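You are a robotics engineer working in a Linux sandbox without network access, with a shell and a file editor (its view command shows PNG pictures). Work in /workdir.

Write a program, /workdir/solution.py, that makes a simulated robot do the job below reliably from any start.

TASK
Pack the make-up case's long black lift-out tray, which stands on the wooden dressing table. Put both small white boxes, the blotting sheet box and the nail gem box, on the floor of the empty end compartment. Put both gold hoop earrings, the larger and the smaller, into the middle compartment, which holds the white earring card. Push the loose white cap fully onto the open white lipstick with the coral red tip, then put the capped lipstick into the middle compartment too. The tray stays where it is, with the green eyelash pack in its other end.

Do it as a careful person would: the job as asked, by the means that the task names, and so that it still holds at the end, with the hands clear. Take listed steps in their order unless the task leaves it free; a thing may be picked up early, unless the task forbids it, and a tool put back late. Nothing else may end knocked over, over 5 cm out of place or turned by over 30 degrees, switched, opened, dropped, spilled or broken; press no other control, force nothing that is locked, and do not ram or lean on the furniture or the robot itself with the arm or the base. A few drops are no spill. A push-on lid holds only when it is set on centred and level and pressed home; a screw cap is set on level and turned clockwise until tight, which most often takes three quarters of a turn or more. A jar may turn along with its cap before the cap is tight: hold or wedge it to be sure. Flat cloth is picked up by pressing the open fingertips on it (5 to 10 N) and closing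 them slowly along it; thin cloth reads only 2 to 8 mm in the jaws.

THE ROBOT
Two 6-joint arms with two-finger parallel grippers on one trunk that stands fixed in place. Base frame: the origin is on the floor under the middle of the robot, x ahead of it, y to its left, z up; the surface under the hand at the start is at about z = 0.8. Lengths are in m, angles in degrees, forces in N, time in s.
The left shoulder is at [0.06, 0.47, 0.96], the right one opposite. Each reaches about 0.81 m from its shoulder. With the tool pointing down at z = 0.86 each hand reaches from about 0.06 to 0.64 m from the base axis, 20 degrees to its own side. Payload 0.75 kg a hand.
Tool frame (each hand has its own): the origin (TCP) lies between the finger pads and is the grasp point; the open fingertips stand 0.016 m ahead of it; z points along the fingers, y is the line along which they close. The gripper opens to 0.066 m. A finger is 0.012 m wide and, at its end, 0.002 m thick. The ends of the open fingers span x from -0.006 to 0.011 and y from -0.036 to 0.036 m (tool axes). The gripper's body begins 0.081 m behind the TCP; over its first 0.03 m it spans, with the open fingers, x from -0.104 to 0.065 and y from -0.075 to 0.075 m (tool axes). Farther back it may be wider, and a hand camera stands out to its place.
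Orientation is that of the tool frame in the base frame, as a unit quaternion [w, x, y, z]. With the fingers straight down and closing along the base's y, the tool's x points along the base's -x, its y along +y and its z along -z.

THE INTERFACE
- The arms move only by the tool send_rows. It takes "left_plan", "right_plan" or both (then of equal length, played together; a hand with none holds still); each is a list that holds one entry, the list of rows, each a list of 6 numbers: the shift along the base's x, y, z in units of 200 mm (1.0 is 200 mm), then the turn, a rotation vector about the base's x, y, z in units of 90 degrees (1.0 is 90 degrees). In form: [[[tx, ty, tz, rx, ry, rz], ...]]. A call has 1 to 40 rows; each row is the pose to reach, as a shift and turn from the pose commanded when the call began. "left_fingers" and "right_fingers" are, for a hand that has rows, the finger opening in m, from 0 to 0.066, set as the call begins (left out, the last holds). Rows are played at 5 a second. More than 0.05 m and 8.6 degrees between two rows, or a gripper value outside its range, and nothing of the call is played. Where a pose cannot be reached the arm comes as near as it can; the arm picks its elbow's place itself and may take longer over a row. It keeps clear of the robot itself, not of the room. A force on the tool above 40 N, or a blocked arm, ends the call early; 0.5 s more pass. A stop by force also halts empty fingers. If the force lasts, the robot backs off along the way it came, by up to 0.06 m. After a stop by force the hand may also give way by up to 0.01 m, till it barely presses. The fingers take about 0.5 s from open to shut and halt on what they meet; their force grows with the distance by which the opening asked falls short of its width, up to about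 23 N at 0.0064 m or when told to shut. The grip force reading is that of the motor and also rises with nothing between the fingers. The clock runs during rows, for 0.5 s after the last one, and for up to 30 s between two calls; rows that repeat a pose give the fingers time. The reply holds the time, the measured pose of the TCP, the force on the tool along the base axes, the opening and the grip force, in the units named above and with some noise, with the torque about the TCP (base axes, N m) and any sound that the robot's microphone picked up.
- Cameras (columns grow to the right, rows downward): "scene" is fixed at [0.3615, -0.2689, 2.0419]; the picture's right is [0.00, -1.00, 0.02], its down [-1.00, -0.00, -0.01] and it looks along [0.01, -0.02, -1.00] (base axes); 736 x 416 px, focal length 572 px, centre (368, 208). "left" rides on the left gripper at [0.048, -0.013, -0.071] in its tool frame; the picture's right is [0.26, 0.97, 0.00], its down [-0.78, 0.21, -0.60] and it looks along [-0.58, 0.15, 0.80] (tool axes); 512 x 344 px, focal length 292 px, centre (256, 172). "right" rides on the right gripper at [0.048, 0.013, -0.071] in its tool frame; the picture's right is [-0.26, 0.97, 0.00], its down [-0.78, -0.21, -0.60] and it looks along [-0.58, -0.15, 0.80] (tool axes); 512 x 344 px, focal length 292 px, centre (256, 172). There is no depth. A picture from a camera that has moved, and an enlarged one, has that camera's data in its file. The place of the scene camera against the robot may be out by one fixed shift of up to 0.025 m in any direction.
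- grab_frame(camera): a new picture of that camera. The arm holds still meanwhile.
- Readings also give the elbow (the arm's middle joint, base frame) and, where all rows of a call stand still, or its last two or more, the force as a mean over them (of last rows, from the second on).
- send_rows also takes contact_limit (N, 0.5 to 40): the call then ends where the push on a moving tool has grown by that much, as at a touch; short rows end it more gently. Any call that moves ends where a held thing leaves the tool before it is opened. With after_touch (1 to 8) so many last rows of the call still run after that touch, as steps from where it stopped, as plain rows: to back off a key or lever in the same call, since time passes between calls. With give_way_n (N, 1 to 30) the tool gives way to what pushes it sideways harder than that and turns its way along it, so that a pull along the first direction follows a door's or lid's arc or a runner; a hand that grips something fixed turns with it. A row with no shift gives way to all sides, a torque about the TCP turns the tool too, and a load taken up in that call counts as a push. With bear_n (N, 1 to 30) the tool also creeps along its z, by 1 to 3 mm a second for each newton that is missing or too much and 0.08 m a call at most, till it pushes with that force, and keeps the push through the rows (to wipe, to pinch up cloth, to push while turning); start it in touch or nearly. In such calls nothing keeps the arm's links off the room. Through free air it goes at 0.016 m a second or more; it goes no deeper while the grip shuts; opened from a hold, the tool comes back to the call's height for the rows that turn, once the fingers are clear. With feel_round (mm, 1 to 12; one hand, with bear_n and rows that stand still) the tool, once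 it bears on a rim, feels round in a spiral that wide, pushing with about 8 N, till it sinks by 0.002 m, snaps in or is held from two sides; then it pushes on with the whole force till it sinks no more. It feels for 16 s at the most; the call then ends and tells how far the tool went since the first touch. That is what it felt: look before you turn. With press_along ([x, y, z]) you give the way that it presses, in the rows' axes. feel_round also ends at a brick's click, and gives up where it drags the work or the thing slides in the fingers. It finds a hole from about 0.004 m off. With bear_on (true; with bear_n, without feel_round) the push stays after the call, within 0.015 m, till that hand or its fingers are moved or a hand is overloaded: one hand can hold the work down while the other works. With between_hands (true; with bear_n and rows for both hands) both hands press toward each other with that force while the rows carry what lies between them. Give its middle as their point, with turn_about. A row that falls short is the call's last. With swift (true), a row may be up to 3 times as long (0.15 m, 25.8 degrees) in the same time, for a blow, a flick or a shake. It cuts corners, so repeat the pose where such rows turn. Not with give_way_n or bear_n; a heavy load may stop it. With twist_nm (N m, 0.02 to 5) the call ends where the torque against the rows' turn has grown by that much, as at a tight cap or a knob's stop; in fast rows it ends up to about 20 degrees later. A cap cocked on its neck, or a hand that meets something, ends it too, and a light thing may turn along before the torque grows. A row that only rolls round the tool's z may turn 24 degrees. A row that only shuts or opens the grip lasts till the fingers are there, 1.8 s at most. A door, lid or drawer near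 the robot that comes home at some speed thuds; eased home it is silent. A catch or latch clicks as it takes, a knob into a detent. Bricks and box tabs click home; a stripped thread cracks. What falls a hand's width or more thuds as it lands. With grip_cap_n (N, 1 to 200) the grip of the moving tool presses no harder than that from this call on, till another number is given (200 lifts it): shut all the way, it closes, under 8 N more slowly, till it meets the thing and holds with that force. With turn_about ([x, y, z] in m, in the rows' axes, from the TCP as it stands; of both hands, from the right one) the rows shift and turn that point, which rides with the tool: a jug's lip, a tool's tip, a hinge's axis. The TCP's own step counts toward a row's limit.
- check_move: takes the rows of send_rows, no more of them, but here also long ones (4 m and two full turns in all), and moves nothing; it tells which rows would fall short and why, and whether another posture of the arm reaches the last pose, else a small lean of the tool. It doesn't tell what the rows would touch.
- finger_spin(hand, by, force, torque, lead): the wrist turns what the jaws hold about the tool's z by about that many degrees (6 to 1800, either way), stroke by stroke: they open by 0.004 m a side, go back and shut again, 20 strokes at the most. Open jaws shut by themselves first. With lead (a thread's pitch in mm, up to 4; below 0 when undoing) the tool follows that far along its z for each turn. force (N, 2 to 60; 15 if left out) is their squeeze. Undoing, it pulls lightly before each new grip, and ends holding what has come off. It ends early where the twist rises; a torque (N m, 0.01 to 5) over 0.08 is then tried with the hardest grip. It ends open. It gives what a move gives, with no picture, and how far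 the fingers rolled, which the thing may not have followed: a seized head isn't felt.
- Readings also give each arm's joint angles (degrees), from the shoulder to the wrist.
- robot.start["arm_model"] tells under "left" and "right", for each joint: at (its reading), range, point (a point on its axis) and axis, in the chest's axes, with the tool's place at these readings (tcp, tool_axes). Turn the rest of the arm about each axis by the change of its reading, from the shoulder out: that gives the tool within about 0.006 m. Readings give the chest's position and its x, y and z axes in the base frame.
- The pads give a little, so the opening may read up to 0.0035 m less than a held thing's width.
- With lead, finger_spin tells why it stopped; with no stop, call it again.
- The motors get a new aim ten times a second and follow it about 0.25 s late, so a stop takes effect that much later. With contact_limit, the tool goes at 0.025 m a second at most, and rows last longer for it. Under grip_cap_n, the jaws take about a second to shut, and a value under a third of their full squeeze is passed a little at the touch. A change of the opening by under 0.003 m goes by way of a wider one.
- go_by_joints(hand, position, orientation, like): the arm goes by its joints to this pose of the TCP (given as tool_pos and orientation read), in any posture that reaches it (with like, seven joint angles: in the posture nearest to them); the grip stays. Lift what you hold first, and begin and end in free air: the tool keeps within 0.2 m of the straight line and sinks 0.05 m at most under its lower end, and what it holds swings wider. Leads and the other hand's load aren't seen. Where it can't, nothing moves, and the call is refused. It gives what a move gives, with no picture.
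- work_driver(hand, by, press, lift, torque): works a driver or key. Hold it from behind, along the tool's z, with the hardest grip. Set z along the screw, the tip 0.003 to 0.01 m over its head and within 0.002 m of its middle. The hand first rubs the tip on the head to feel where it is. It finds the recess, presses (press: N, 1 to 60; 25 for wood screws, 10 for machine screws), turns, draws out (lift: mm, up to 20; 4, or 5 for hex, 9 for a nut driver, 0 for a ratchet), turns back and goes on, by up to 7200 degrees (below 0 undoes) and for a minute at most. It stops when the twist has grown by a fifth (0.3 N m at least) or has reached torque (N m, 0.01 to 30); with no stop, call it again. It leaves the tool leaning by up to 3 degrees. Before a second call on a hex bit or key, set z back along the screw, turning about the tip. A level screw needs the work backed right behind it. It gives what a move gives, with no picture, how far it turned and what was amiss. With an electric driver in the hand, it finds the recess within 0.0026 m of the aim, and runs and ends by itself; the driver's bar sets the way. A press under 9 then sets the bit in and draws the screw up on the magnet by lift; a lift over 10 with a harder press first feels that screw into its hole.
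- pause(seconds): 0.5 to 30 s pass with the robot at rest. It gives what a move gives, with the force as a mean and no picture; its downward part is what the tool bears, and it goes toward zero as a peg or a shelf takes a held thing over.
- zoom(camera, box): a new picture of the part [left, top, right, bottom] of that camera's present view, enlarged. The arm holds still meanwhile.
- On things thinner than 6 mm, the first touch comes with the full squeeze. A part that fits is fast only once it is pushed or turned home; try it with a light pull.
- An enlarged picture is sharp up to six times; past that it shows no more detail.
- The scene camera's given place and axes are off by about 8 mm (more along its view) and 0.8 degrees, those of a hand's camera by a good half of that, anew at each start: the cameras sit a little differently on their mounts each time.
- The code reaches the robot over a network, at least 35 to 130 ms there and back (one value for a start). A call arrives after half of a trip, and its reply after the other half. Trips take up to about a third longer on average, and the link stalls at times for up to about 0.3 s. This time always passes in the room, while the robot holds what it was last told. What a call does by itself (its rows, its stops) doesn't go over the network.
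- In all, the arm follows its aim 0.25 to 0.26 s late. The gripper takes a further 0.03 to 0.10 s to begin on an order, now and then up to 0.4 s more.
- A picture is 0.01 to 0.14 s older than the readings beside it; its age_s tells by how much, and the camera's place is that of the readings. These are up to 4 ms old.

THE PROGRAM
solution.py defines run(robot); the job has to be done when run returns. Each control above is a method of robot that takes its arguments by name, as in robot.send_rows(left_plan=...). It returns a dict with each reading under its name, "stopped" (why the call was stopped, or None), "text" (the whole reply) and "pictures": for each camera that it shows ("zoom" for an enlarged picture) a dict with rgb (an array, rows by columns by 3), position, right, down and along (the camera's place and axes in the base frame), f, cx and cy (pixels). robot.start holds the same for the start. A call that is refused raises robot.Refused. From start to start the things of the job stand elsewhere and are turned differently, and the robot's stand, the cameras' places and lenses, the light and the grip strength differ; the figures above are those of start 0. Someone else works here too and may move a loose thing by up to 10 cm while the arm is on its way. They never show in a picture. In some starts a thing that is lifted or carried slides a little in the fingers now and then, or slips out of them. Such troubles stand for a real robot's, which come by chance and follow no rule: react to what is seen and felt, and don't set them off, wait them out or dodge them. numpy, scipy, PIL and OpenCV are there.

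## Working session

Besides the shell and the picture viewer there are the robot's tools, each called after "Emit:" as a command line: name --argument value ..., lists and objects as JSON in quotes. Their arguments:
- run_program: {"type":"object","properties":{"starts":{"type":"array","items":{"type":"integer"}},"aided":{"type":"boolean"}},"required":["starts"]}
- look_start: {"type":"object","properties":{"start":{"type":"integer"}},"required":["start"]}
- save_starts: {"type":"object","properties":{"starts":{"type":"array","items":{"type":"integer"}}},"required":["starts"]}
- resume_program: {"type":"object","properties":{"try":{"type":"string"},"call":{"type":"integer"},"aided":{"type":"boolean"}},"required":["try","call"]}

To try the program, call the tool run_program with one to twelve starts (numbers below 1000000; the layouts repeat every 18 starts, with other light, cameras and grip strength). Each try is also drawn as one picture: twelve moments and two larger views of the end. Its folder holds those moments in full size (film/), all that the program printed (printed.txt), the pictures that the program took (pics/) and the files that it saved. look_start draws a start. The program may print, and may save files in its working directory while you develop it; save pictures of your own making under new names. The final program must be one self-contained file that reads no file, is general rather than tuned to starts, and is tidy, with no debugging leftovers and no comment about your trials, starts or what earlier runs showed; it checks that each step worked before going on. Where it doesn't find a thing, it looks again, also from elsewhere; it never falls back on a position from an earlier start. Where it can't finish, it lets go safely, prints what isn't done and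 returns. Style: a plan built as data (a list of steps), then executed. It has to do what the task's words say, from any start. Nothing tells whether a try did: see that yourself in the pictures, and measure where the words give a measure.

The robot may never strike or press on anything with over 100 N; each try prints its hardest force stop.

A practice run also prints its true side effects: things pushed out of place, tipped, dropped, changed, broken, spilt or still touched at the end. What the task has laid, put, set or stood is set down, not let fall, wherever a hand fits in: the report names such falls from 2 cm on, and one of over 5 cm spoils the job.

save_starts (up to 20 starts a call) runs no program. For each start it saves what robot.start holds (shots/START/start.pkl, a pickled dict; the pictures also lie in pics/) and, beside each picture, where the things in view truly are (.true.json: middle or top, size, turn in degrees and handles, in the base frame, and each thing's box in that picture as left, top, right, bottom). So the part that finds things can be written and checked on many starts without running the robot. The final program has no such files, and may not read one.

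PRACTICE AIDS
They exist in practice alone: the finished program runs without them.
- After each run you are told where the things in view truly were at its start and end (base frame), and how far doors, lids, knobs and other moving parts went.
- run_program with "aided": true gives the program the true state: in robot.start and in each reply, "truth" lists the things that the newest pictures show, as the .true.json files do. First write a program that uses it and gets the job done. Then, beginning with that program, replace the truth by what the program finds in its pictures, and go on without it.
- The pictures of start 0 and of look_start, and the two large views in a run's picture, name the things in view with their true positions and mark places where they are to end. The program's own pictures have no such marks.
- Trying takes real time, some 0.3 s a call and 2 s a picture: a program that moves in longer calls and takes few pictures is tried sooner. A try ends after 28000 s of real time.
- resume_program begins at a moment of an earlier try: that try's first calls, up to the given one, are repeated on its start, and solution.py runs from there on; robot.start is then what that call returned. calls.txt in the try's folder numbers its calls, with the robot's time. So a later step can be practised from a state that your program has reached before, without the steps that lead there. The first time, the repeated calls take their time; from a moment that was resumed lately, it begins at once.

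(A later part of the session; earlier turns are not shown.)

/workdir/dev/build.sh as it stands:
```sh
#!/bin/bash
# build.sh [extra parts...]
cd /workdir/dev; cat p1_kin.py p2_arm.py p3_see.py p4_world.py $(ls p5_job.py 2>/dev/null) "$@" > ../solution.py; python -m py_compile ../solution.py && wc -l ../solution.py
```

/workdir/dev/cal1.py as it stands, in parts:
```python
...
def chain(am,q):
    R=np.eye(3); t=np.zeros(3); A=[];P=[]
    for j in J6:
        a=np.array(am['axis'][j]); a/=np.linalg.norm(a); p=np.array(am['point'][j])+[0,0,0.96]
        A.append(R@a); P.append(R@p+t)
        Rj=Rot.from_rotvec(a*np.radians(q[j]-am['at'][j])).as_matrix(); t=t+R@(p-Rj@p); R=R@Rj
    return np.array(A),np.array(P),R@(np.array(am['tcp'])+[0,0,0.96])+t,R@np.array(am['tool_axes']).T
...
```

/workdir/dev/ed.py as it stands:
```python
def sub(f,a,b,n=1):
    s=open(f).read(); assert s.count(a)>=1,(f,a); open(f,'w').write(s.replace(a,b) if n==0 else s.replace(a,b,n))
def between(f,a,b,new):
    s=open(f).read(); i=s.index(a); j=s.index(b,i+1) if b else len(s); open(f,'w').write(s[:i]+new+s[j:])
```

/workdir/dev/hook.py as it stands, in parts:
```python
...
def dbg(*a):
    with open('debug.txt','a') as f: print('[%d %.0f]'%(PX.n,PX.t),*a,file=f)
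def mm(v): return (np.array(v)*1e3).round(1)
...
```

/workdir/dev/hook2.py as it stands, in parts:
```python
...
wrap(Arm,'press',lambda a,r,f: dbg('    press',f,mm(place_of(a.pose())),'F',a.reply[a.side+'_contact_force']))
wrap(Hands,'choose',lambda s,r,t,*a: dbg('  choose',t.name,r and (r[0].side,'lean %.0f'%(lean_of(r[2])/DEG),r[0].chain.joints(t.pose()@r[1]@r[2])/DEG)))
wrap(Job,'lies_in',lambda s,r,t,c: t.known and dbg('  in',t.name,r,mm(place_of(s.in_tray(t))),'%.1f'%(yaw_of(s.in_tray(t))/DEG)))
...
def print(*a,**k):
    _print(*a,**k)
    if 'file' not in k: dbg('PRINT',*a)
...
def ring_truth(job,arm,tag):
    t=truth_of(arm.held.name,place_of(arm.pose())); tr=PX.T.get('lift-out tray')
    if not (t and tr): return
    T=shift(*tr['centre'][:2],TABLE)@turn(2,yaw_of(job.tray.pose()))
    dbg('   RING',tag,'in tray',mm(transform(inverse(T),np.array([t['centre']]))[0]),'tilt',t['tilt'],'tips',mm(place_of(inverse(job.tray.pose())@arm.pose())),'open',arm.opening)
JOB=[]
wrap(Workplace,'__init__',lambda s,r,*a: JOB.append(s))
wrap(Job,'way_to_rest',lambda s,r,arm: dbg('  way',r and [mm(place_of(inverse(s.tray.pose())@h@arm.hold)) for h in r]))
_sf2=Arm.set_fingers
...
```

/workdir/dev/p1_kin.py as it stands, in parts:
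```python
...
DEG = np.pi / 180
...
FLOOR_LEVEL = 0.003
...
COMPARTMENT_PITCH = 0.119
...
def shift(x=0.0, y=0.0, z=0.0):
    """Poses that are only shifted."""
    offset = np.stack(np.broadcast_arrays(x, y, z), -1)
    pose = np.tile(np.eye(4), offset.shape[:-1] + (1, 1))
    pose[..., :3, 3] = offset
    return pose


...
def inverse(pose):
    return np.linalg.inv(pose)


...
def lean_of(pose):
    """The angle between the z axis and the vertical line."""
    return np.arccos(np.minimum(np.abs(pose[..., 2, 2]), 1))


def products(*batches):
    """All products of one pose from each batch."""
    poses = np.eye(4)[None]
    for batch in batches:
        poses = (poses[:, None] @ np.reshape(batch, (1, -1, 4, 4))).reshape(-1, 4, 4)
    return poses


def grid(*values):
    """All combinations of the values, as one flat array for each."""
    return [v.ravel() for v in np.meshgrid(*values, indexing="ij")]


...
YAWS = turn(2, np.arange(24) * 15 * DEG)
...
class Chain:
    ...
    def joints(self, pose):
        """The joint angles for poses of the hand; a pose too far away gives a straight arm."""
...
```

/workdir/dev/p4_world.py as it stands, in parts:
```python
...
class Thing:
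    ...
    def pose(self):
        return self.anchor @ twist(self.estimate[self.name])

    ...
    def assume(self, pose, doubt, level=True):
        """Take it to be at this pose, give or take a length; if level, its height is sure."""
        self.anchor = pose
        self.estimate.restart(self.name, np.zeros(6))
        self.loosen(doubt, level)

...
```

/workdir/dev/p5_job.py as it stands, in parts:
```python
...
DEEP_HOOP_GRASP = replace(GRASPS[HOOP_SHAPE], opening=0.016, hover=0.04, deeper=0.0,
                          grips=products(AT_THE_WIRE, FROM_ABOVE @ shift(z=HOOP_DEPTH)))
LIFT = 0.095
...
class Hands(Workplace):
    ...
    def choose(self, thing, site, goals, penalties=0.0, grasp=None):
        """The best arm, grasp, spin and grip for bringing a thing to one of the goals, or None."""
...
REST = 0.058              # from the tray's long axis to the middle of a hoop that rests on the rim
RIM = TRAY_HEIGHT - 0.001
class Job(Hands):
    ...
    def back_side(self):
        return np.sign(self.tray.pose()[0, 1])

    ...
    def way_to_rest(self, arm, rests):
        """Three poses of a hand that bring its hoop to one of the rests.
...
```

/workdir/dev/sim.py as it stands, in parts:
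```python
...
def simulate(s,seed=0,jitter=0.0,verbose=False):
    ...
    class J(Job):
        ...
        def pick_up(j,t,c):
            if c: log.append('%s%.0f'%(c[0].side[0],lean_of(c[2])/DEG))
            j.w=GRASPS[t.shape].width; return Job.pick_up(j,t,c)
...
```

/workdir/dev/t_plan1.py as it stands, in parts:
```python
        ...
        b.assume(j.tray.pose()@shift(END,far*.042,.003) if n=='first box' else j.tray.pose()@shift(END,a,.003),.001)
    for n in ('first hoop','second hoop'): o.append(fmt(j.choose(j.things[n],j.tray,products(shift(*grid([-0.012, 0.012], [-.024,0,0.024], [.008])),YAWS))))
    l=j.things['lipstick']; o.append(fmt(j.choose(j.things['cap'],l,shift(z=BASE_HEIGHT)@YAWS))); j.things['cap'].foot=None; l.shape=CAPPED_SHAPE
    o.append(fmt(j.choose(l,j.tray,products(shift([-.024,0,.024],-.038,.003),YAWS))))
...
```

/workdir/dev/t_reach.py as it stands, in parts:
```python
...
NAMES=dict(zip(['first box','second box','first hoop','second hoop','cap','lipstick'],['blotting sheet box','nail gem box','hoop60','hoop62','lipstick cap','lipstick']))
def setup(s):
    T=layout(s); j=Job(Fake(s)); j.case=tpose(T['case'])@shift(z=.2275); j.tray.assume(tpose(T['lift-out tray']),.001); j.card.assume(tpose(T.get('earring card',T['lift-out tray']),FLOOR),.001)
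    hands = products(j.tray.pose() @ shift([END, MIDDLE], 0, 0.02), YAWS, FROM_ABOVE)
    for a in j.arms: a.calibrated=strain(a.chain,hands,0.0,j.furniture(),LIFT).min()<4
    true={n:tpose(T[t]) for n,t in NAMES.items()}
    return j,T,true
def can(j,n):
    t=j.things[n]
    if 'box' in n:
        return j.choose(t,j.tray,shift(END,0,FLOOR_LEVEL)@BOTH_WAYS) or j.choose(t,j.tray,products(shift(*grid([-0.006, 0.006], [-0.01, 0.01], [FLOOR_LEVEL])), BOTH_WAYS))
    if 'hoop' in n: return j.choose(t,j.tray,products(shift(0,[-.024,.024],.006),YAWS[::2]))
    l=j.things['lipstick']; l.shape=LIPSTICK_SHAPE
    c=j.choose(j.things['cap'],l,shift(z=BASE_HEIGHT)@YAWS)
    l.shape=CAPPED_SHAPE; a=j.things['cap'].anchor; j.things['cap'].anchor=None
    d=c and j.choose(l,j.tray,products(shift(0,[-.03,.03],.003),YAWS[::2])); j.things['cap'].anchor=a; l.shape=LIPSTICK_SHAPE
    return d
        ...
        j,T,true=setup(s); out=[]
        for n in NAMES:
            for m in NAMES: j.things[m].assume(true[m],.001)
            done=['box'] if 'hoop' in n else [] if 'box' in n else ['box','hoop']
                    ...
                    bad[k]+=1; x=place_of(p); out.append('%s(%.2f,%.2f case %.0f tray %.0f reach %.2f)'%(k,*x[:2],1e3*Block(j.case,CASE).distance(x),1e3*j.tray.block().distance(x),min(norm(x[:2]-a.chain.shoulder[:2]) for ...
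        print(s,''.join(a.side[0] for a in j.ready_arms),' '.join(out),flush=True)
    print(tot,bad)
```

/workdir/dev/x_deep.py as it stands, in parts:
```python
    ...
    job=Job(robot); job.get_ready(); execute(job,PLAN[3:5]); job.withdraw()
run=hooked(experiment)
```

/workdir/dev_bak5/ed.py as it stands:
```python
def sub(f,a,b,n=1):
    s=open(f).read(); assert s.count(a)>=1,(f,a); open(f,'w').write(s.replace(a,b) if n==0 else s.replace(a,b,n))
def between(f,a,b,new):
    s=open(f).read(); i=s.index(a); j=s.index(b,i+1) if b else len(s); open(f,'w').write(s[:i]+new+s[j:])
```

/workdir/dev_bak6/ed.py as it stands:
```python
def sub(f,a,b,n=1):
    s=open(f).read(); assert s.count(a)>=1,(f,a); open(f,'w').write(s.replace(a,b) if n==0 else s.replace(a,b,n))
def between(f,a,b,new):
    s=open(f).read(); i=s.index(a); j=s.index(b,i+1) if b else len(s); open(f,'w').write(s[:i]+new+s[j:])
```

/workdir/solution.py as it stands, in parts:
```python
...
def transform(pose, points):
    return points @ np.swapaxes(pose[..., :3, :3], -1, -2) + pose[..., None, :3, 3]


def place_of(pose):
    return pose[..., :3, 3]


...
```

View /tmp/s.png

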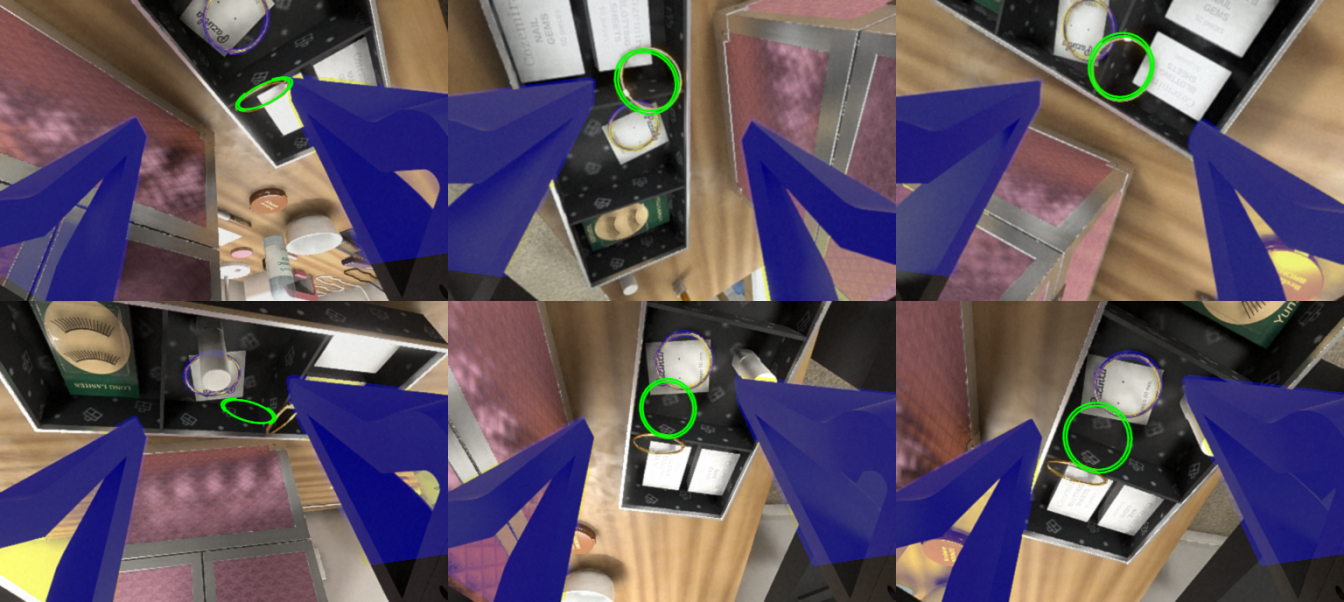

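```bash
cd /workdir/dev; sed -i 's/lean_of(c\[2\])/lean_of(c[3])/' sim.py; python - <<'E'
from ed import *
sub('t_reach.py',"    if 'hoop' in n: return j.choose(t,j.tray,products(shift(0,[-.024,.024],.006),YAWS[::2]))\n",'''    if 'hoop' in n:
        rests=products(shift(np.array([-1,1])*COMPARTMENT_PITCH/2,j.back_side()*REST,RIM),YAWS); c=j.choose(t,j.tray,rests)
        if c: LEAN.append(round(lean_of(c[3])/DEG)); c[0].held=t; c[0].hold=inverse(c[3]); c[0].q=c[0].chain.joints(shift(z=LIFT)@t.pose()@c[2]@c[3]); j.way_to_rest(c[0],rests); c[0].held=None
        return c
''')
sub('t_reach.py',"def setup(s):","LEAN=[]\ndef setup(s):")
sub('t_reach.py',"        for n in NAMES:\n            for m in NAMES: j.things","        for n in ('first hoop','second hoop'):\n            for m in NAMES: j.things")
sub('t_reach.py',"        print(s,''.join","""        h=j.things['first hoop']; j.things['second hoop'].anchor=None; goals=products(shift(*grid([-0.012, 0.012], [-0.024, 0, 0.024], [FLOOR_LEVEL + 0.014])),YAWS)
        for e in (-1,1):
            r=[]
            for dx,dy in((0,0),(.005,.005),(-.005,.005),(.005,-.005),(-.005,-.005)):
                h.assume(j.tray.pose()@shift(e*COMPARTMENT_PITCH/2+dx,j.back_side()*REST+dy,RIM),.001); c=j.choose(h,j.tray,goals,0.0,DEEP_HOOP_GRASP); r.append('%s%.0f'%(c[0].side[0],lean_of(c[3])/DEG) if c else 'NONE')
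            out.append('/'.join(r))
        print(s,''.join""")
sub('t_reach.py',"print(tot,bad)","print(tot,bad,sorted(Counter(LEAN).items()))")
E
(OMP_NUM_THREADS=1 python t_reach.py 'range(0,9)' > /tmp/r1.txt 2>&1 &  OMP_NUM_THREADS=1 python t_reach.py 'range(9,18)' > /tmp/r2.txt 2>&1; wait); cat /tmp/r1.txt /tmp/r2.txt
```

```text
0 r r5/r0/r5/r5/r5 r5/r0/r0/r0/r0
1 lr l0/l10/l0/l5/l5 r5/r5/r0/r0/r5
2 lr l5/l5/l5/l5/l0 r5/r5/r0/r0/r0
3 lr l5/l0/l5/l5/l5 l5/l0/l10/l5/l5
4 lr r10/r10/r15/r10/l10 r15/r15/r20/r15/r15
5 lr r0/r5/r5/r5/r5 r0/r5/r5/r5/r5
6 lr r5/r0/r0/r5/r5 r5/l0/r0/l0/r0
7 l l5/l0/l0/l0/l0 l5/l0/l0/l0/l0
8 lr hoop(0.66,0.01 case 53 tray 194 reach 0.76) r5/r5/r15/r5/r15 r0/r5/r5/r5/r10
Counter({'hoop': 332}) Counter({'hoop': 1}) [(0, 99), (5, 57), (10, 35), (15, 47), (20, 27), (25, 23), (30, 20), (35, 9), (40, 10), (45, 2), (50, 2)]
9 lr r5/r0/r0/r5/r5 l5/l0/r0/l5/r5
10 lr r5/r5/r5/r0/r10 r5/r5/r5/r0/r0
11 lr l15/l20/l20/l20/l10 r5/r5/r5/r0/r0
12 lr hoop(0.48,-0.01 case 52 tray 40 reach 0.62) r5/r5/r10/r0/r10 r5/r5/r5/r0/r0
13 lr r5/r5/r10/r0/r10 r5/r5/r5/r0/r5
14 lr hoop(0.48,0.04 case 52 tray 41 reach 0.60) l5/l15/l5/l15/l10 r5/r5/r5/r0/r0
15 lr l5/l0/l0/l5/l0 r5/r5/r0/r0/l5
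16 lr r5/r0/r0/r0/r0 r5/r5/r0/l5/r5
17 lr r5/r10/r10/r10/r10 r5/r10/r15/r5/r10
Counter({'hoop': 292}) Counter({'hoop': 2}) [(0, 129), (5, 20), (10, 38), (15, 21), (20, 34), (25, 16), (30, 20), (35, 8), (40, 3), (45, 1)]
```

```bash
cd /workdir/dev; python - <<'E'
from ed import *
sub('hook2.py',"""lambda s,r,t,*a: dbg('  choose',t.name,r and (r[0].side,'lean %.0f'%(lean_of(r[2])/DEG),r[0].chain.joints(t.pose()@r[1]@r[2])/DEG))""","""lambda s,r,t,*a: dbg('  choose',t.name,r and (r[0].side,'lean %.0f'%(np.sign(r[3][2,0])*lean_of(r[3])/DEG),r[0].chain.joints(t.pose()@r[2]@r[3])/DEG))""")
sub('hook2.py',"lambda s,r,arm: dbg('  way'","lambda s,r,arm,*a: dbg('  way'")
sub('hook2.py',"'open',arm.opening)\nJOB","'open',arm.opening,'inhand',mm(arm.pose()[:3,:3].T@(transform(job.tray.pose()@inverse(T),np.array([t['centre']]))[0]-place_of(arm.pose()@arm.hold@shift(z=.0013)))))\nJOB")
E
(OMP_NUM_THREADS=1 python sim.py 'range(0,9)' '[0]' > /tmp/r1.txt 2>&1 &  OMP_NUM_THREADS=1 python sim.py 'range(9,18)' '[0]' > /tmp/r2.txt 2>&1; wait); cat /tmp/r1.txt /tmp/r2.txt | cut -c1-150; ./build.sh hook.py hook2.py x_deep.py; sed -i 's/^run=hooked(experiment)/run=hooked(experiment)/' ../solution.py; tail -5 ../solution.py
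```

```text
0 0 OK t=262 cpu 11 ready r | r0 | r15 | r15 | r5 | r0 | r5 | r0
1 0 OK t=276 cpu 11 ready lr | l0 | l0 | l0 | l0 | r0 | r5 | r0
2 0 OK t=275 cpu 12 ready lr | l0 | l0 | l10 | l5 | r0 | r5 | r15
3 0 OK t=334 cpu 16 ready lr | l5 | l0 | l5 | l5 | r20 | l5 | r0 | While trying to put the capped lipstick into the middle compartment: the hand can't
4 0 OK t=268 cpu 12 ready lr | l10 | l0 | l30 | r10 | r15 | r15 | r0
5 0 OK t=264 cpu 12 ready lr | l0 | l0 | l25 | r0 | r5 | r0 | r0
6 0 OK t=348 cpu 15 ready lr | l5 | r0 | l5 | r0 | l10 | r5 | r0 | r5 | r10
7 0 OK t=273 cpu 11 ready l | l0 | l0 | l5 | l5 | l20 | l5 | l0
8 0 OK t=266 cpu 11 ready lr | l5 | l0 | l30 | r5 | r10 | r0 | r0
9 0 OK t=330 cpu 14 ready lr | l5 | r0 | l5 | r0 | l0 | l5 | r0 | r5 | r0
10 0 OK t=284 cpu 12 ready lr | l0 | l0 | l15 | r5 | r0 | r5 | r25
11 0 OK t=283 cpu 11 ready lr | l0 | l0 | l25 | l20 | r0 | r5 | r0
12 0 OK t=298 cpu 12 ready lr | l0 | l0 | l25 | r5 | r15 | r5 | r0
13 0 OK t=274 cpu 12 ready lr | l0 | l0 | l20 | r5 | r0 | r5 | r0
14 0 OK t=271 cpu 12 ready lr | l0 | l0 | l15 | l20 | r5 | r5 | r10
15 0 OK t=273 cpu 12 ready lr | l5 | l0 | l25 | l5 | r0 | r5 | r0
16 0 OK t=333 cpu 14 ready lr | l5 | r0 | l5 | r0 | l0 | r5 | r0 | r5 | r10
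17 0 OK t=293 cpu 12 ready lr | l10 | l5 | l30 | r5 | r10 | r5 | r0
2021 ../solution.py
Arm.set_fingers=sf2

def experiment(robot):
    job=Job(robot); job.get_ready(); execute(job,PLAN[3:5]); job.withdraw()
run=hooked(experiment)
```

Emit:
run_program --starts '[22,26,35,101,30,39,32,43]' --aided true

```text
start 22: the program ran to its end; ended at 353 s after 199 calls; force stops 1, the hardest at 40 N; side effects: none; picture: runs/034_start22/film.png
truly, at the start (base frame, m): blotting sheet box middle [0.255, 0.349, 0.811], turned 119.0 degrees; lift-out tray card compartment top [0.345, 0.058, 0.803], turned -82.0 degrees; nail gem box middle [0.341, 0.223, 0.811], turned 12.0 degrees; hoop earring middle [0.466, -0.424, 0.802], turned 179.0 degrees; lift-out tray jewellery compartment top [0.362, -0.06, 0.803], turned -82.0 degrees; hoop earring middle [0.579, 0.069, 0.802], turned -163.0 degrees; lipstick middle [0.231, -0.251, 0.833], turned 147.0 degrees; make-up case left latch middle [0.532, -0.134, 1.267], turned to -0.0 degrees (shut 0.0, open 120.0); false eyelash pack middle [0.379, -0.178, 0.812], turned -80.0 degrees; lipstick cap middle [0.27, -0.3, 0.823], turned -90.0 degrees; lift-out tray middle [0.362, -0.06, 0.826], turned -82.0 degrees; earring card middle [0.39, -0.056, 0.803], turned -68.0 degrees; make-up case upper plain-side tray middle [0.672, -0.193, 1.045], slid to 0.0 (shut 0.0, open 0.115); make-up case plain lid middle [0.672, -0.229, 1.139], turned to -0.0 degrees (shut 0.0, open 92.0); bronzer compact lid middle [0.54, 0.2, 0.813], turned to -0.0 degrees (shut 0.0, open 120.0); bronzer compact middle [0.54, 0.2, 0.804], turned -90.0 degrees
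truly, at the end (base frame, m): blotting sheet box middle [0.255, 0.349, 0.811], turned 119.0 degrees; lift-out tray card compartment top [0.345, 0.058, 0.803], turned -82.0 degrees; nail gem box middle [0.341, 0.223, 0.811], turned 12.0 degrees; hoop earring middle [0.384, -0.041, 0.805], turned 64.0 degrees; lift-out tray jewellery compartment top [0.362, -0.06, 0.803], turned -82.0 degrees; hoop earring middle [0.384, -0.065, 0.808], turned -155.0 degrees; lipstick middle [0.231, -0.251, 0.833], turned 147.0 degrees; lipstick cap middle [0.27, -0.3, 0.823], turned -90.0 degrees; false eyelash pack middle [0.379, -0.178, 0.812], turned -80.0 degrees; lift-out tray middle [0.362, -0.06, 0.826], turned -82.0 degrees; earring card middle [0.392, -0.058, 0.803], turned -67.0 degrees
truly, parts that move: make-up case left latch turns from 0 (shut) to 120 (open) degrees: -0 at the start, -0 to -0 on the way, -0 at the end; make-up case upper plain-side tray slides from 0 (shut) to 115 (open) mm: 0 at the start, 0 to 0 on the way, 0 at the end; make-up case plain lid turns from 0 (shut) to 92 (open) degrees: -0 at the start, -0 to -0 on the way, -0 at the end; bronzer compact lid turns from 0 (shut) to 120 (open) degrees: -0 at the start, -0 to -0 on the way, -0 at the end; make-up case handle lid turns from 0 (shut) to 92 (open) degrees: -0 at the start, -0 to -0 on the way, -0 at the end; straightener arm turns from 0 (shut) to 7 (open) degrees: -0 at the start, -0 to -0 on the way, -0 at the end
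While trying to put the first hoop into the middle compartment: stopped in row 4 (right hand): the force on the tool passed its limit at 40 N (the readings are from after the stop); the commanded pose is now the measured one.

start 26: the program ran to its end; ended at 303 s after 186 calls; force stops 0; side effects: none; picture: runs/034_start26/film.png
truly, at the start (base frame, m): blotting sheet box middle [0.335, 0.186, 0.811], turned 16.0 degrees; lift-out tray card compartment top [0.4, 0.019, 0.803], turned -90.0 degrees; nail gem box middle [0.486, 0.197, 0.811], turned -88.0 degrees; hoop earring middle [0.4, -0.454, 0.802], turned -104.0 degrees; lift-out tray jewellery compartment top [0.4, -0.1, 0.803], turned -90.0 degrees; hoop earring middle [0.579, 0.058, 0.802], turned -17.0 degrees; lipstick middle [0.467, -0.469, 0.833], turned -149.0 degrees; lift-out tray middle [0.4, -0.1, 0.826], turned -90.0 degrees; earring card middle [0.428, -0.1, 0.803], turned -76.0 degrees; make-up case left latch middle [0.582, -0.184, 1.267], turned to -0.0 degrees (shut 0.0, open 120.0); lipstick cap middle [0.32, -0.35, 0.823], turned -90.0 degrees; bronzer compact lid middle [0.59, 0.15, 0.813], turned to -0.0 degrees (shut 0.0, open 120.0); false eyelash pack middle [0.4, -0.219, 0.812], turned -88.0 degrees; bronzer compact middle [0.59, 0.15, 0.804], turned -90.0 degrees; eyeshadow palette lid middle [0.656, -0.242, 1.052], turned to -0.0 degrees (shut 0.0, open 120.0); rinsing bowl middle [0.59, 0.29, 0.828], turned -90.0 degrees
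truly, at the end (base frame, m): blotting sheet box middle [0.335, 0.186, 0.811], turned 16.0 degrees; lift-out tray card compartment top [0.4, 0.019, 0.803], turned -90.0 degrees; nail gem box middle [0.486, 0.197, 0.811], turned -88.0 degrees; hoop earring middle [0.421, -0.111, 0.808], turned -90.0 degrees; lift-out tray jewellery compartment top [0.4, -0.1, 0.803], turned -90.0 degrees; hoop earring middle [0.422, -0.085, 0.805], turned -44.0 degrees; lipstick cap middle [0.32, -0.35, 0.823], turned -90.0 degrees; false eyelash pack middle [0.4, -0.219, 0.812], turned -88.0 degrees; lift-out tray middle [0.4, -0.1, 0.826], turned -90.0 degrees; earring card middle [0.428, -0.1, 0.803], turned -76.0 degrees
truly, parts that move: make-up case left latch turns from 0 (shut) to 120 (open) degrees: -0 at the start, -0 to -0 on the way, -0 at the end; bronzer compact lid turns from 0 (shut) to 120 (open) degrees: -0 at the start, -0 to -0 on the way, -0 at the end; eyeshadow palette lid turns from 0 (shut) to 120 (open) degrees: -0 at the start, -0 to -0 on the way, -0 at the end; make-up case plain lid turns from 0 (shut) to 92 (open) degrees: -0 at the start, -0 to -0 on the way, -0 at the end; make-up case handle lid turns from 0 (shut) to 92 (open) degrees: -0 at the start, -0 to -0 on the way, -0 at the end; make-up case lower handle-side tray slides from 0 (shut) to 115 (open) mm: 0 at the start, 0 to 0 on the way, 0 at the end
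While trying to put the second hoop into the middle compartment: the second hoop isn't seen where it was.

start 35: the program ran to its end; ended at 309 s after 178 calls; force stops 0; side effects: none; picture: runs/034_start35/film.png
truly, at the start (base frame, m): blotting sheet box middle [0.258, 0.141, 0.811], turned -180.0 degrees; lift-out tray card compartment top [0.358, -0.024, 0.803], turned -91.0 degrees; nail gem box middle [0.384, 0.14, 0.811], turned -16.0 degrees; hoop earring middle [0.492, -0.526, 0.802], turned -76.0 degrees; lift-out tray jewellery compartment top [0.356, -0.143, 0.803], turned -91.0 degrees; hoop earring middle [0.513, 0.022, 0.802], turned -126.0 degrees; lipstick middle [0.309, -0.39, 0.833], turned -76.0 degrees; lift-out tray middle [0.356, -0.143, 0.826], turned -91.0 degrees; make-up case left latch middle [0.532, -0.184, 1.267], turned to -0.0 degrees (shut 0.0, open 120.0); eyeshadow palette lid middle [0.606, -0.242, 1.052], turned to -0.0 degrees (shut 0.0, open 120.0); earring card middle [0.384, -0.143, 0.803], turned -77.0 degrees; lipstick cap middle [0.27, -0.35, 0.823], turned -90.0 degrees; false eyelash pack middle [0.354, -0.262, 0.812], turned -89.0 degrees; make-up case plain lid middle [0.672, -0.279, 1.139], turned to -0.0 degrees (shut 0.0, open 92.0); bronzer compact lid middle [0.54, 0.15, 0.813], turned to -0.0 degrees (shut 0.0, open 120.0); make-up case upper plain-side tray middle [0.672, -0.243, 1.045], slid to 0.0 (shut 0.0, open 0.115)
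truly, at the end (base frame, m): blotting sheet box middle [0.258, 0.141, 0.811], turned -180.0 degrees; lift-out tray card compartment top [0.358, -0.024, 0.803], turned -91.0 degrees; nail gem box middle [0.384, 0.139, 0.811], turned -16.0 degrees; hoop earring middle [0.382, -0.155, 0.808], turned 30.0 degrees; lift-out tray jewellery compartment top [0.356, -0.143, 0.803], turned -91.0 degrees; hoop earring middle [0.38, -0.13, 0.805], turned -49.0 degrees; lipstick middle [0.309, -0.39, 0.833], turned -76.0 degrees; lipstick cap middle [0.27, -0.35, 0.823], turned -90.0 degrees; lift-out tray middle [0.356, -0.143, 0.826], turned -91.0 degrees; false eyelash pack middle [0.354, -0.262, 0.812], turned -89.0 degrees; earring card middle [0.384, -0.144, 0.803], turned -77.0 degrees
truly, parts that move: make-up case left latch turns from 0 (shut) to 120 (open) degrees: -0 at the start, -0 to -0 on the way, -0 at the end; eyeshadow palette lid turns from 0 (shut) to 120 (open) degrees: -0 at the start, -0 to -0 on the way, -0 at the end; make-up case plain lid turns from 0 (shut) to 92 (open) degrees: -0 at the start, -0 to -0 on the way, -0 at the end; bronzer compact lid turns from 0 (shut) to 120 (open) degrees: -0 at the start, -0 to -0 on the way, -0 at the end; make-up case upper plain-side tray slides from 0 (shut) to 115 (open) mm: 0 at the start, 0 to 0 on the way, 0 at the end; make-up case handle lid turns from 0 (shut) to 92 (open) degrees: -0 at the start, -0 to -0 on the way, -0 at the end
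While trying to put the first hoop into the middle compartment: stopped in row 28 (left hand): the held thing left the tool; the commanded pose is now the measured one.

start 101: the program ran to its end; ended at 249 s after 159 calls; force stops 0; side effects: none; picture: runs/034_start101/film.png
truly, at the start (base frame, m): blotting sheet box middle [0.448, 0.368, 0.811], turned -52.0 degrees; lift-out tray card compartment top [0.409, 0.082, 0.803], turned -102.0 degrees; nail gem box middle [0.458, 0.241, 0.811], turned 177.0 degrees; hoop earring middle [0.489, -0.292, 0.802], turned -10.0 degrees; lift-out tray jewellery compartment top [0.385, -0.035, 0.803], turned -102.0 degrees; hoop earring middle [0.591, 0.123, 0.802], turned -165.0 degrees; lipstick middle [0.387, -0.388, 0.833], turned -147.0 degrees; false eyelash pack middle [0.361, -0.152, 0.812], turned -100.0 degrees; lipstick cap middle [0.32, -0.25, 0.823], turned -90.0 degrees; lift-out tray middle [0.385, -0.035, 0.826], turned -102.0 degrees; earring card middle [0.412, -0.041, 0.803], turned -88.0 degrees; make-up case left latch middle [0.582, -0.084, 1.267], turned to -0.0 degrees (shut 0.0, open 120.0); make-up case plain lid middle [0.722, -0.179, 1.139], turned to -0.0 degrees (shut 0.0, open 92.0); make-up case handle lid middle [0.722, 0.018, 1.14], turned to -0.0 degrees (shut 0.0, open 92.0); make-up case middle [0.722, -0.082, 0.965], turned 0.0 degrees; bronzer compact lid middle [0.59, 0.25, 0.813], turned to -0.0 degrees (shut 0.0, open 120.0)
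truly, at the end (base frame, m): blotting sheet box middle [0.448, 0.368, 0.811], turned -52.0 degrees; lift-out tray card compartment top [0.409, 0.081, 0.803], turned -102.0 degrees; nail gem box middle [0.458, 0.241, 0.811], turned 177.0 degrees; hoop earring middle [0.407, -0.038, 0.805], turned 31.0 degrees; lift-out tray jewellery compartment top [0.385, -0.035, 0.803], turned -102.0 degrees; hoop earring middle [0.404, -0.06, 0.808], turned -131.0 degrees; lipstick middle [0.387, -0.388, 0.833], turned -147.0 degrees; lipstick cap middle [0.32, -0.25, 0.823], turned -90.0 degrees; false eyelash pack middle [0.361, -0.152, 0.812], turned -100.0 degrees; lift-out tray middle [0.385, -0.035, 0.826], turned -102.0 degrees; earring card middle [0.413, -0.04, 0.803], turned -87.0 degrees
truly, parts that move: make-up case left latch turns from 0 (shut) to 120 (open) degrees: -0 at the start, -0 to -0 on the way, -0 at the end; make-up case plain lid turns from 0 (shut) to 92 (open) degrees: -0 at the start, -0 to -0 on the way, -0 at the end; make-up case handle lid turns from 0 (shut) to 92 (open) degrees: -0 at the start, -0 to -0 on the way, -0 at the end; bronzer compact lid turns from 0 (shut) to 120 (open) degrees: -0 at the start, -0 to -0 on the way, -0 at the end; straightener arm turns from 0 (shut) to 7 (open) degrees: -0 at the start, -0 to -0 on the way, -0 at the end

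start 30: the program ran to its end; ended at 290 s after 175 calls; force stops 0; side effects: none; picture: runs/034_start30/film.png
truly, at the start (base frame, m): blotting sheet box middle [0.372, 0.252, 0.811], turned -60.0 degrees; lift-out tray card compartment top [0.375, 0.031, 0.803], turned -94.0 degrees; nail gem box middle [0.479, 0.189, 0.811], turned 33.0 degrees; hoop earring middle [0.645, -0.345, 0.802], turned -28.0 degrees; lift-out tray jewellery compartment top [0.367, -0.088, 0.803], turned -94.0 degrees; hoop earring middle [0.527, 0.074, 0.802], turned -61.0 degrees; lipstick middle [0.315, -0.385, 0.833], turned -59.0 degrees; lipstick cap middle [0.32, -0.3, 0.823], turned -90.0 degrees; lift-out tray middle [0.367, -0.088, 0.826], turned -94.0 degrees; false eyelash pack middle [0.359, -0.207, 0.812], turned -92.0 degrees; make-up case plain lid middle [0.722, -0.229, 1.139], turned to -0.0 degrees (shut 0.0, open 92.0); make-up case left latch middle [0.582, -0.134, 1.267], turned to -0.0 degrees (shut 0.0, open 120.0); earring card middle [0.395, -0.09, 0.803], turned -80.0 degrees; bronzer compact lid middle [0.59, 0.2, 0.813], turned to -0.0 degrees (shut 0.0, open 120.0); make-up case upper handle-side tray middle [0.722, -0.068, 1.045], slid to 0.0 (shut 0.0, open 0.115); bronzer compact middle [0.59, 0.2, 0.804], turned -90.0 degrees
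truly, at the end (base frame, m): blotting sheet box middle [0.372, 0.252, 0.811], turned -60.0 degrees; lift-out tray card compartment top [0.374, 0.031, 0.803], turned -94.0 degrees; nail gem box middle [0.479, 0.189, 0.811], turned 33.0 degrees; hoop earring middle [0.391, -0.081, 0.805], turned -75.0 degrees; lift-out tray jewellery compartment top [0.367, -0.088, 0.803], turned -94.0 degrees; hoop earring middle [0.387, -0.107, 0.808], turned -34.0 degrees; lipstick middle [0.315, -0.385, 0.833], turned -59.0 degrees; lipstick cap middle [0.32, -0.3, 0.823], turned -90.0 degrees; false eyelash pack middle [0.359, -0.207, 0.812], turned -92.0 degrees; lift-out tray middle [0.367, -0.088, 0.826], turned -94.0 degrees; earring card middle [0.394, -0.091, 0.803], turned -80.0 degrees
truly, parts that move: make-up case plain lid turns from 0 (shut) to 92 (open) degrees: -0 at the start, -0 to -0 on the way, -0 at the end; make-up case left latch turns from 0 (shut) to 120 (open) degrees: -0 at the start, -0 to -0 on the way, -0 at the end; bronzer compact lid turns from 0 (shut) to 120 (open) degrees: -0 at the start, -0 to -0 on the way, -0 at the end; make-up case upper handle-side tray slides from 0 (shut) to 115 (open) mm: 0 at the start, 0 to 0 on the way, 0 at the end; make-up case handle lid turns from 0 (shut) to 92 (open) degrees: -0 at the start, -0 to -0 on the way, -0 at the end
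While trying to put the first hoop into the middle compartment: the first hoop isn't seen where it was.

start 39: the program ran to its end; ended at 251 s after 157 calls; force stops 0; side effects: none; picture: runs/034_start39/film.png
truly, at the start (base frame, m): blotting sheet box middle [0.307, 0.357, 0.811], turned 18.0 degrees; lift-out tray card compartment top [0.331, -0.017, 0.803], turned 74.0 degrees; nail gem box middle [0.445, 0.397, 0.811], turned 150.0 degrees; hoop earring middle [0.633, -0.241, 0.802], turned 17.0 degrees; lift-out tray jewellery compartment top [0.363, 0.098, 0.803], turned 74.0 degrees; hoop earring middle [0.582, 0.266, 0.802], turned -95.0 degrees; lipstick middle [0.407, -0.278, 0.833], turned -69.0 degrees; lipstick cap middle [0.32, -0.15, 0.823], turned -90.0 degrees; lift-out tray middle [0.363, 0.098, 0.826], turned 74.0 degrees; false eyelash pack middle [0.395, 0.213, 0.812], turned 76.0 degrees; earring card middle [0.336, 0.105, 0.803], turned 88.0 degrees; make-up case left latch middle [0.582, 0.016, 1.267], turned to -0.0 degrees (shut 0.0, open 120.0); make-up case handle lid middle [0.722, 0.118, 1.14], turned to -0.0 degrees (shut 0.0, open 92.0); bronzer compact lid middle [0.59, 0.35, 0.813], turned to -0.0 degrees (shut 0.0, open 120.0); bronzer compact middle [0.59, 0.35, 0.804], turned -90.0 degrees
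truly, at the end (base frame, m): blotting sheet box middle [0.307, 0.357, 0.811], turned 18.0 degrees; lift-out tray card compartment top [0.331, -0.017, 0.803], turned 75.0 degrees; nail gem box middle [0.445, 0.397, 0.811], turned 150.0 degrees; hoop earring middle [0.337, 0.091, 0.808], turned 23.0 degrees; lift-out tray jewellery compartment top [0.363, 0.098, 0.803], turned 75.0 degrees; hoop earring middle [0.341, 0.115, 0.805], turned -20.0 degrees; lipstick middle [0.407, -0.278, 0.833], turned -69.0 degrees; lipstick cap middle [0.32, -0.15, 0.823], turned -90.0 degrees; earring card middle [0.336, 0.107, 0.803], turned 89.0 degrees; lift-out tray middle [0.363, 0.098, 0.826], turned 75.0 degrees; false eyelash pack middle [0.395, 0.213, 0.812], turned 77.0 degrees
truly, parts that move: make-up case left latch turns from 0 (shut) to 120 (open) degrees: -0 at the start, -0 to -0 on the way, -0 at the end; make-up case handle lid turns from 0 (shut) to 92 (open) degrees: -0 at the start, -0 to -0 on the way, -0 at the end; bronzer compact lid turns from 0 (shut) to 120 (open) degrees: -0 at the start, -0 to -0 on the way, -0 at the end; make-up case upper plain-side tray slides from 0 (shut) to 115 (open) mm: 0 at the start, 0 to 0 on the way, 0 at the end; make-up case plain lid turns from 0 (shut) to 92 (open) degrees: -0 at the start, -0 to -0 on the way, -0 at the end

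start 32: the program ran to its end; ended at 337 s after 198 calls; force stops 0; side effects: none; picture: runs/034_start32/film.png
truly, at the start (base frame, m): blotting sheet box middle [0.343, 0.249, 0.811], turned 16.0 degrees; lift-out tray card compartment top [0.372, 0.075, 0.803], turned -90.0 degrees; nail gem box middle [0.478, 0.302, 0.811], turned -141.0 degrees; hoop earring middle [0.48, -0.321, 0.802], turned -104.0 degrees; lift-out tray jewellery compartment top [0.371, -0.044, 0.803], turned -90.0 degrees; hoop earring middle [0.527, 0.125, 0.802], turned 92.0 degrees; lipstick middle [0.473, -0.265, 0.833], turned -73.0 degrees; lipstick cap middle [0.32, -0.25, 0.823], turned -90.0 degrees; false eyelash pack middle [0.37, -0.163, 0.812], turned -88.0 degrees; lift-out tray middle [0.371, -0.044, 0.826], turned -90.0 degrees; earring card middle [0.399, -0.044, 0.803], turned -76.0 degrees; make-up case left latch middle [0.582, -0.084, 1.267], turned to -0.0 degrees (shut 0.0, open 120.0); eyeshadow palette lid middle [0.656, -0.142, 1.052], turned to -0.0 degrees (shut 0.0, open 120.0); make-up case plain lid middle [0.722, -0.179, 1.139], turned to -0.0 degrees (shut 0.0, open 92.0); bronzer compact lid middle [0.59, 0.25, 0.813], turned to -0.0 degrees (shut 0.0, open 120.0); bronzer compact middle [0.59, 0.25, 0.804], turned -90.0 degrees
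truly, at the end (base frame, m): blotting sheet box middle [0.343, 0.249, 0.811], turned 16.0 degrees; lift-out tray card compartment top [0.372, 0.075, 0.803], turned -90.0 degrees; nail gem box middle [0.478, 0.302, 0.811], turned -141.0 degrees; hoop earring middle [0.395, -0.055, 0.808], turned -117.0 degrees; lift-out tray jewellery compartment top [0.371, -0.044, 0.803], turned -90.0 degrees; hoop earring middle [0.401, -0.032, 0.805], turned 13.0 degrees; lipstick middle [0.473, -0.265, 0.833], turned -73.0 degrees; lipstick cap middle [0.32, -0.25, 0.823], turned -90.0 degrees; false eyelash pack middle [0.37, -0.163, 0.812], turned -88.0 degrees; lift-out tray middle [0.371, -0.044, 0.826], turned -90.0 degrees; earring card middle [0.399, -0.044, 0.803], turned -76.0 degrees
truly, parts that move: make-up case left latch turns from 0 (shut) to 120 (open) degrees: -0 at the start, -0 to -0 on the way, -0 at the end; eyeshadow palette lid turns from 0 (shut) to 120 (open) degrees: -0 at the start, -0 to -0 on the way, -0 at the end; make-up case plain lid turns from 0 (shut) to 92 (open) degrees: -0 at the start, -0 to -0 on the way, -0 at the end; bronzer compact lid turns from 0 (shut) to 120 (open) degrees: -0 at the start, -0 to -0 on the way, -0 at the end; make-up case handle lid turns from 0 (shut) to 92 (open) degrees: -0 at the start, -0 to -0 on the way, -0 at the end
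While trying to put the first hoop into the middle compartment: the fingers met something on the way down to the first hoop.

start 43: the program ran to its end; ended at 263 s after 153 calls; force stops 0; side effects: none; picture: runs/034_start43/film.png
truly, at the start (base frame, m): blotting sheet box middle [0.376, 0.755, 0.811], turned -16.0 degrees; lift-out tray card compartment top [0.332, 0.393, 0.803], turned 91.0 degrees; nail gem box middle [0.451, 0.847, 0.811], turned 170.0 degrees; hoop earring middle [0.609, 0.208, 0.802], turned -53.0 degrees; lift-out tray jewellery compartment top [0.331, 0.512, 0.803], turned 91.0 degrees; hoop earring middle [0.559, 0.633, 0.802], turned -94.0 degrees; lipstick middle [0.392, 0.213, 0.833], turned -6.0 degrees; make-up case left latch middle [0.582, 0.416, 1.267], turned to -0.0 degrees (shut 0.0, open 120.0); foundation jar lid middle [0.63, -0.491, 0.847], turned -75.0 degrees; foundation jar middle [0.63, -0.491, 0.828], turned -75.0 degrees; lipstick cap middle [0.32, 0.25, 0.823], turned -90.0 degrees; perfume bottle cap middle [0.652, -0.602, 0.859], turned -75.0 degrees; lip balm pot lid middle [0.649, -0.537, 0.821], turned -80.0 degrees; hair cream tube middle [0.713, -0.543, 0.967], turned -72.0 degrees; lip balm pot middle [0.649, -0.537, 0.811], turned -80.0 degrees; lift-out tray middle [0.331, 0.512, 0.826], turned 91.0 degrees
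truly, at the end (base frame, m): blotting sheet box middle [0.376, 0.755, 0.811], turned -16.0 degrees; lift-out tray card compartment top [0.332, 0.393, 0.803], turned 91.0 degrees; nail gem box middle [0.451, 0.847, 0.811], turned 170.0 degrees; hoop earring middle [0.304, 0.496, 0.805], turned -120.0 degrees; lift-out tray jewellery compartment top [0.331, 0.512, 0.803], turned 91.0 degrees; hoop earring middle [0.304, 0.521, 0.808], turned 147.0 degrees; lipstick middle [0.392, 0.213, 0.833], turned -6.0 degrees; lipstick cap middle [0.32, 0.25, 0.823], turned -90.0 degrees
truly, parts that move: make-up case left latch turns from 0 (shut) to 120 (open) degrees: -0 at the start, -0 to -0 on the way, -0 at the end; bronzer compact lid turns from 0 (shut) to 120 (open) degrees: -0 at the start, -0 to -0 on the way, -0 at the end; make-up case handle lid turns from 0 (shut) to 92 (open) degrees: -0 at the start, -0 to -0 on the way, -0 at the end; make-up case plain lid turns from 0 (shut) to 92 (open) degrees: -0 at the start, -0 to -0 on the way, -0 at the end
```

```bash
cd /workdir/dev; cat > t_ring.py <<'E'
import re,sys,glob
for run in sorted(glob.glob('/workdir/runs/%s_*/debug.txt'%sys.argv[1])):
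    out=''
    for l in open(run):
        if 'choose' in l and 'hoop' in l and '(' in l: out+='\n  '+re.sub("[(',]|lean ",'',l.split('(')[1].split('array')[0])
        if 'RING before' in l: out+=' | '+re.sub(r'\s+',' ',l.split('in tray')[1].strip())
        if 'STOP' in l or 'PRINT' in l: out+=' !!'+l.split(']')[0]+l[-70:].strip()[:40]
    print(run.split('/')[-2],out)
E
python t_ring.py 034
```

```text
034_start101 
  right -0  | [69. 56.2 53. ] tilt 2 tips [79.3 37.2 50.4] open 0.0037 inhand [ 4.7 7.4 -0.8]
  right -5  | [-1.6 22.1 20. ] tilt 7 tips [8.3 2.9 4.3] open 0.003 inhand [ 5.7 7.6 -2.6]
  left -20  | [-53.4 60.4 53. ] tilt 0 tips [-86.9 48.6 53.3] open 0.0022 inhand [ 1.3 -6.7 -0.3]
  left -20  | [-0.5 22.4 5. ] tilt 0 tips [-16. 28.6 5.5] open 0.0025 inhand [ 7.8 12.7 14.6]
034_start22 
  right 15  | [-64.2 64.2 54. ] tilt 3 tips [-88.2 55.6 52.1] open 0.0033 inhand [ 6.2 -2.8 0.6]
  right -15  !![85 159are from after the stop); the commanded  !![85 159are from after the stop); the commanded 
  left 10  | [-63.1 58. 54. ] tilt 6 tips [-87.4 51.2 43.9] open 0.004 inhand [ 2.5 -3. -1.2]
  right -15  | [-15.6 24.5 17. ] tilt 4 tips [-29.3 1.5 4.3] open 0.0035 inhand [-3.1 1.4 -0.1]
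  left 25  | [-64.9 53.1 52. ] tilt 3 tips [-36.9 40.4 53.1] open 0.0024 inhand [-6.4 -0.6 -2.2]
  right 15  | [ 8.2 21. 19. ] tilt 6 tips [26.8 -0.6 5.2] open 0.0024 inhand [-2.8 0.1 -2.5]
034_start26 
  left -30  | [-66. 54.8 54. ] tilt 2 tips [-40. 36.8 57.5] open 0.0026 inhand [ 6.2 0.4 -2.8]
  right 10  | [-14.4 21.7 22. ] tilt 14 tips [8.9 5.6 4.5] open 0.0041 inhand [-2.8 0.2 -4.5]
  right 10  !![131 224into the middle compartment: the second 
  right 10  | [56.9 59.1 53. ] tilt 1 tips [85.1 44.6 52.2] open 0.0026 inhand [ 0.6 -3.5 -0.9]
  right 5  | [ 8.6 23.2 20. ] tilt 8 tips [20.8 -2.6 3.8] open 0.0019 inhand [-3.4 0.2 -2.9]
034_start30 
  right 15  !![74 143into the middle compartment: the first h
  right -10  | [69.1 58.6 53. ] tilt 1 tips [79.6 35.9 51.4] open 0.0043 inhand [-7.3 -3.3 0.7]
  right -5  | [-8.2 22.6 18. ] tilt 3 tips [6.7 3.2 4.6] open 0.0031 inhand [ 2.5 3.9 -0.5]
  left -25  | [-57.9 55.1 53. ] tilt 2 tips [-35.7 41.7 54.4] open 0.0024 inhand [ 0.6 -3. -1. ]
  right 5  | [16.9 21.9 18. ] tilt 5 tips [20.3 -2.5 4.8] open 0.0017 inhand [4.3 3.6 0.4]
034_start32 
  left 10  | [-59.4 54.5 53. ] tilt 2 tips [-79.2 37. 50.2] open 0.004 inhand [ 3.6 1.8 -1. ]
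  left -10  !![88 160artment: the fingers met something on th
  left -15  | [-57.4 57.6 54. ] tilt 4 tips [-42.8 35.2 47.6] open 0.0033 inhand [-1.9 -1.5 -0.9]
  left -20  | [-10.1 23.9 23. ] tilt 13 tips [11.2 8.5 6. ] open 0.0036 inhand [-2.9 -2.2 -5. ]
  right -5  | [59.6 58.4 53. ] tilt 1 tips [78.4 37.5 52. ] open 0.0023 inhand [ 0.1 0.1 -0.3]
  right -5  | [10.8 23.1 22. ] tilt 7 tips [ 9.4 -3.3 7. ] open 0.003 inhand [-0.5 1.8 -1.3]
034_start35 
  left 30  !![74 145held thing left the tool; the commanded  !![74 145held thing left the tool; the commanded 
  left 30  | [-59.4 60.6 54. ] tilt 7 tips [-32.2 46.5 50.8] open 0.0034 inhand [ 1.3 -2.4 2. ]
  right 10  | [-13.2 22.9 18. ] tilt 5 tips [4.8 1. 4.5] open 0.0031 inhand [-1.7 0.3 -0.9]
  right 15  | [56.6 57.4 53. ] tilt 1 tips [84.6 47.2 51.9] open 0.0024 inhand [-2.2 -1.1 0.6]
  right 10  | [ 9.8 25.1 18. ] tilt 5 tips [21.5 -1.2 4.8] open 0.0024 inhand [-2.8 -0.2 -0.9]
034_start39 
  left -0  | [ 56.6 -58.6 55. ] tilt 0 tips [ 73.6 -34. 52.2] open 0.004 inhand [ 2.1 -1.7 -1. ]
  left -0  | [ 8.7 26. 22. ] tilt 11 tips [-16.8 25. 4.5] open 0.0037 inhand [ 2.1 -2.7 -3.1]
  right -20  | [-57.6 -56.4 55. ] tilt 5 tips [-61.9 -85.2 52.8] open 0.0034 inhand [-3.5 0.8 -3. ]
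  left -5  | [ 9.9 25.3 5. ] tilt 0 tips [14.9 15.5 3.6] open 0.0022 inhand [ 8.7 20.9 13.6]
034_start43 
  left 20  | [-60.7 -58.2 54. ] tilt 2 tips [-78.7 -37.6 54.7] open 0.0026 inhand [0.3 1.4 0.4]
  left 5  | [-13.7 24.2 19. ] tilt 5 tips [15.5 31.8 5.9] open 0.0026 inhand [ 0.1 -2. -1.1]
  left 10  | [ 58.4 -55.6 55. ] tilt 1 tips [ 83.4 -42. 53.3] open 0.0032 inhand [ 2.5 -0.3 -1.1]
  left 5  | [ 8.2 23.9 16. ] tilt 4 tips [19.2 -2.2 4.4] open 0.0029 inhand [-3.1 0.2 0.4]
```

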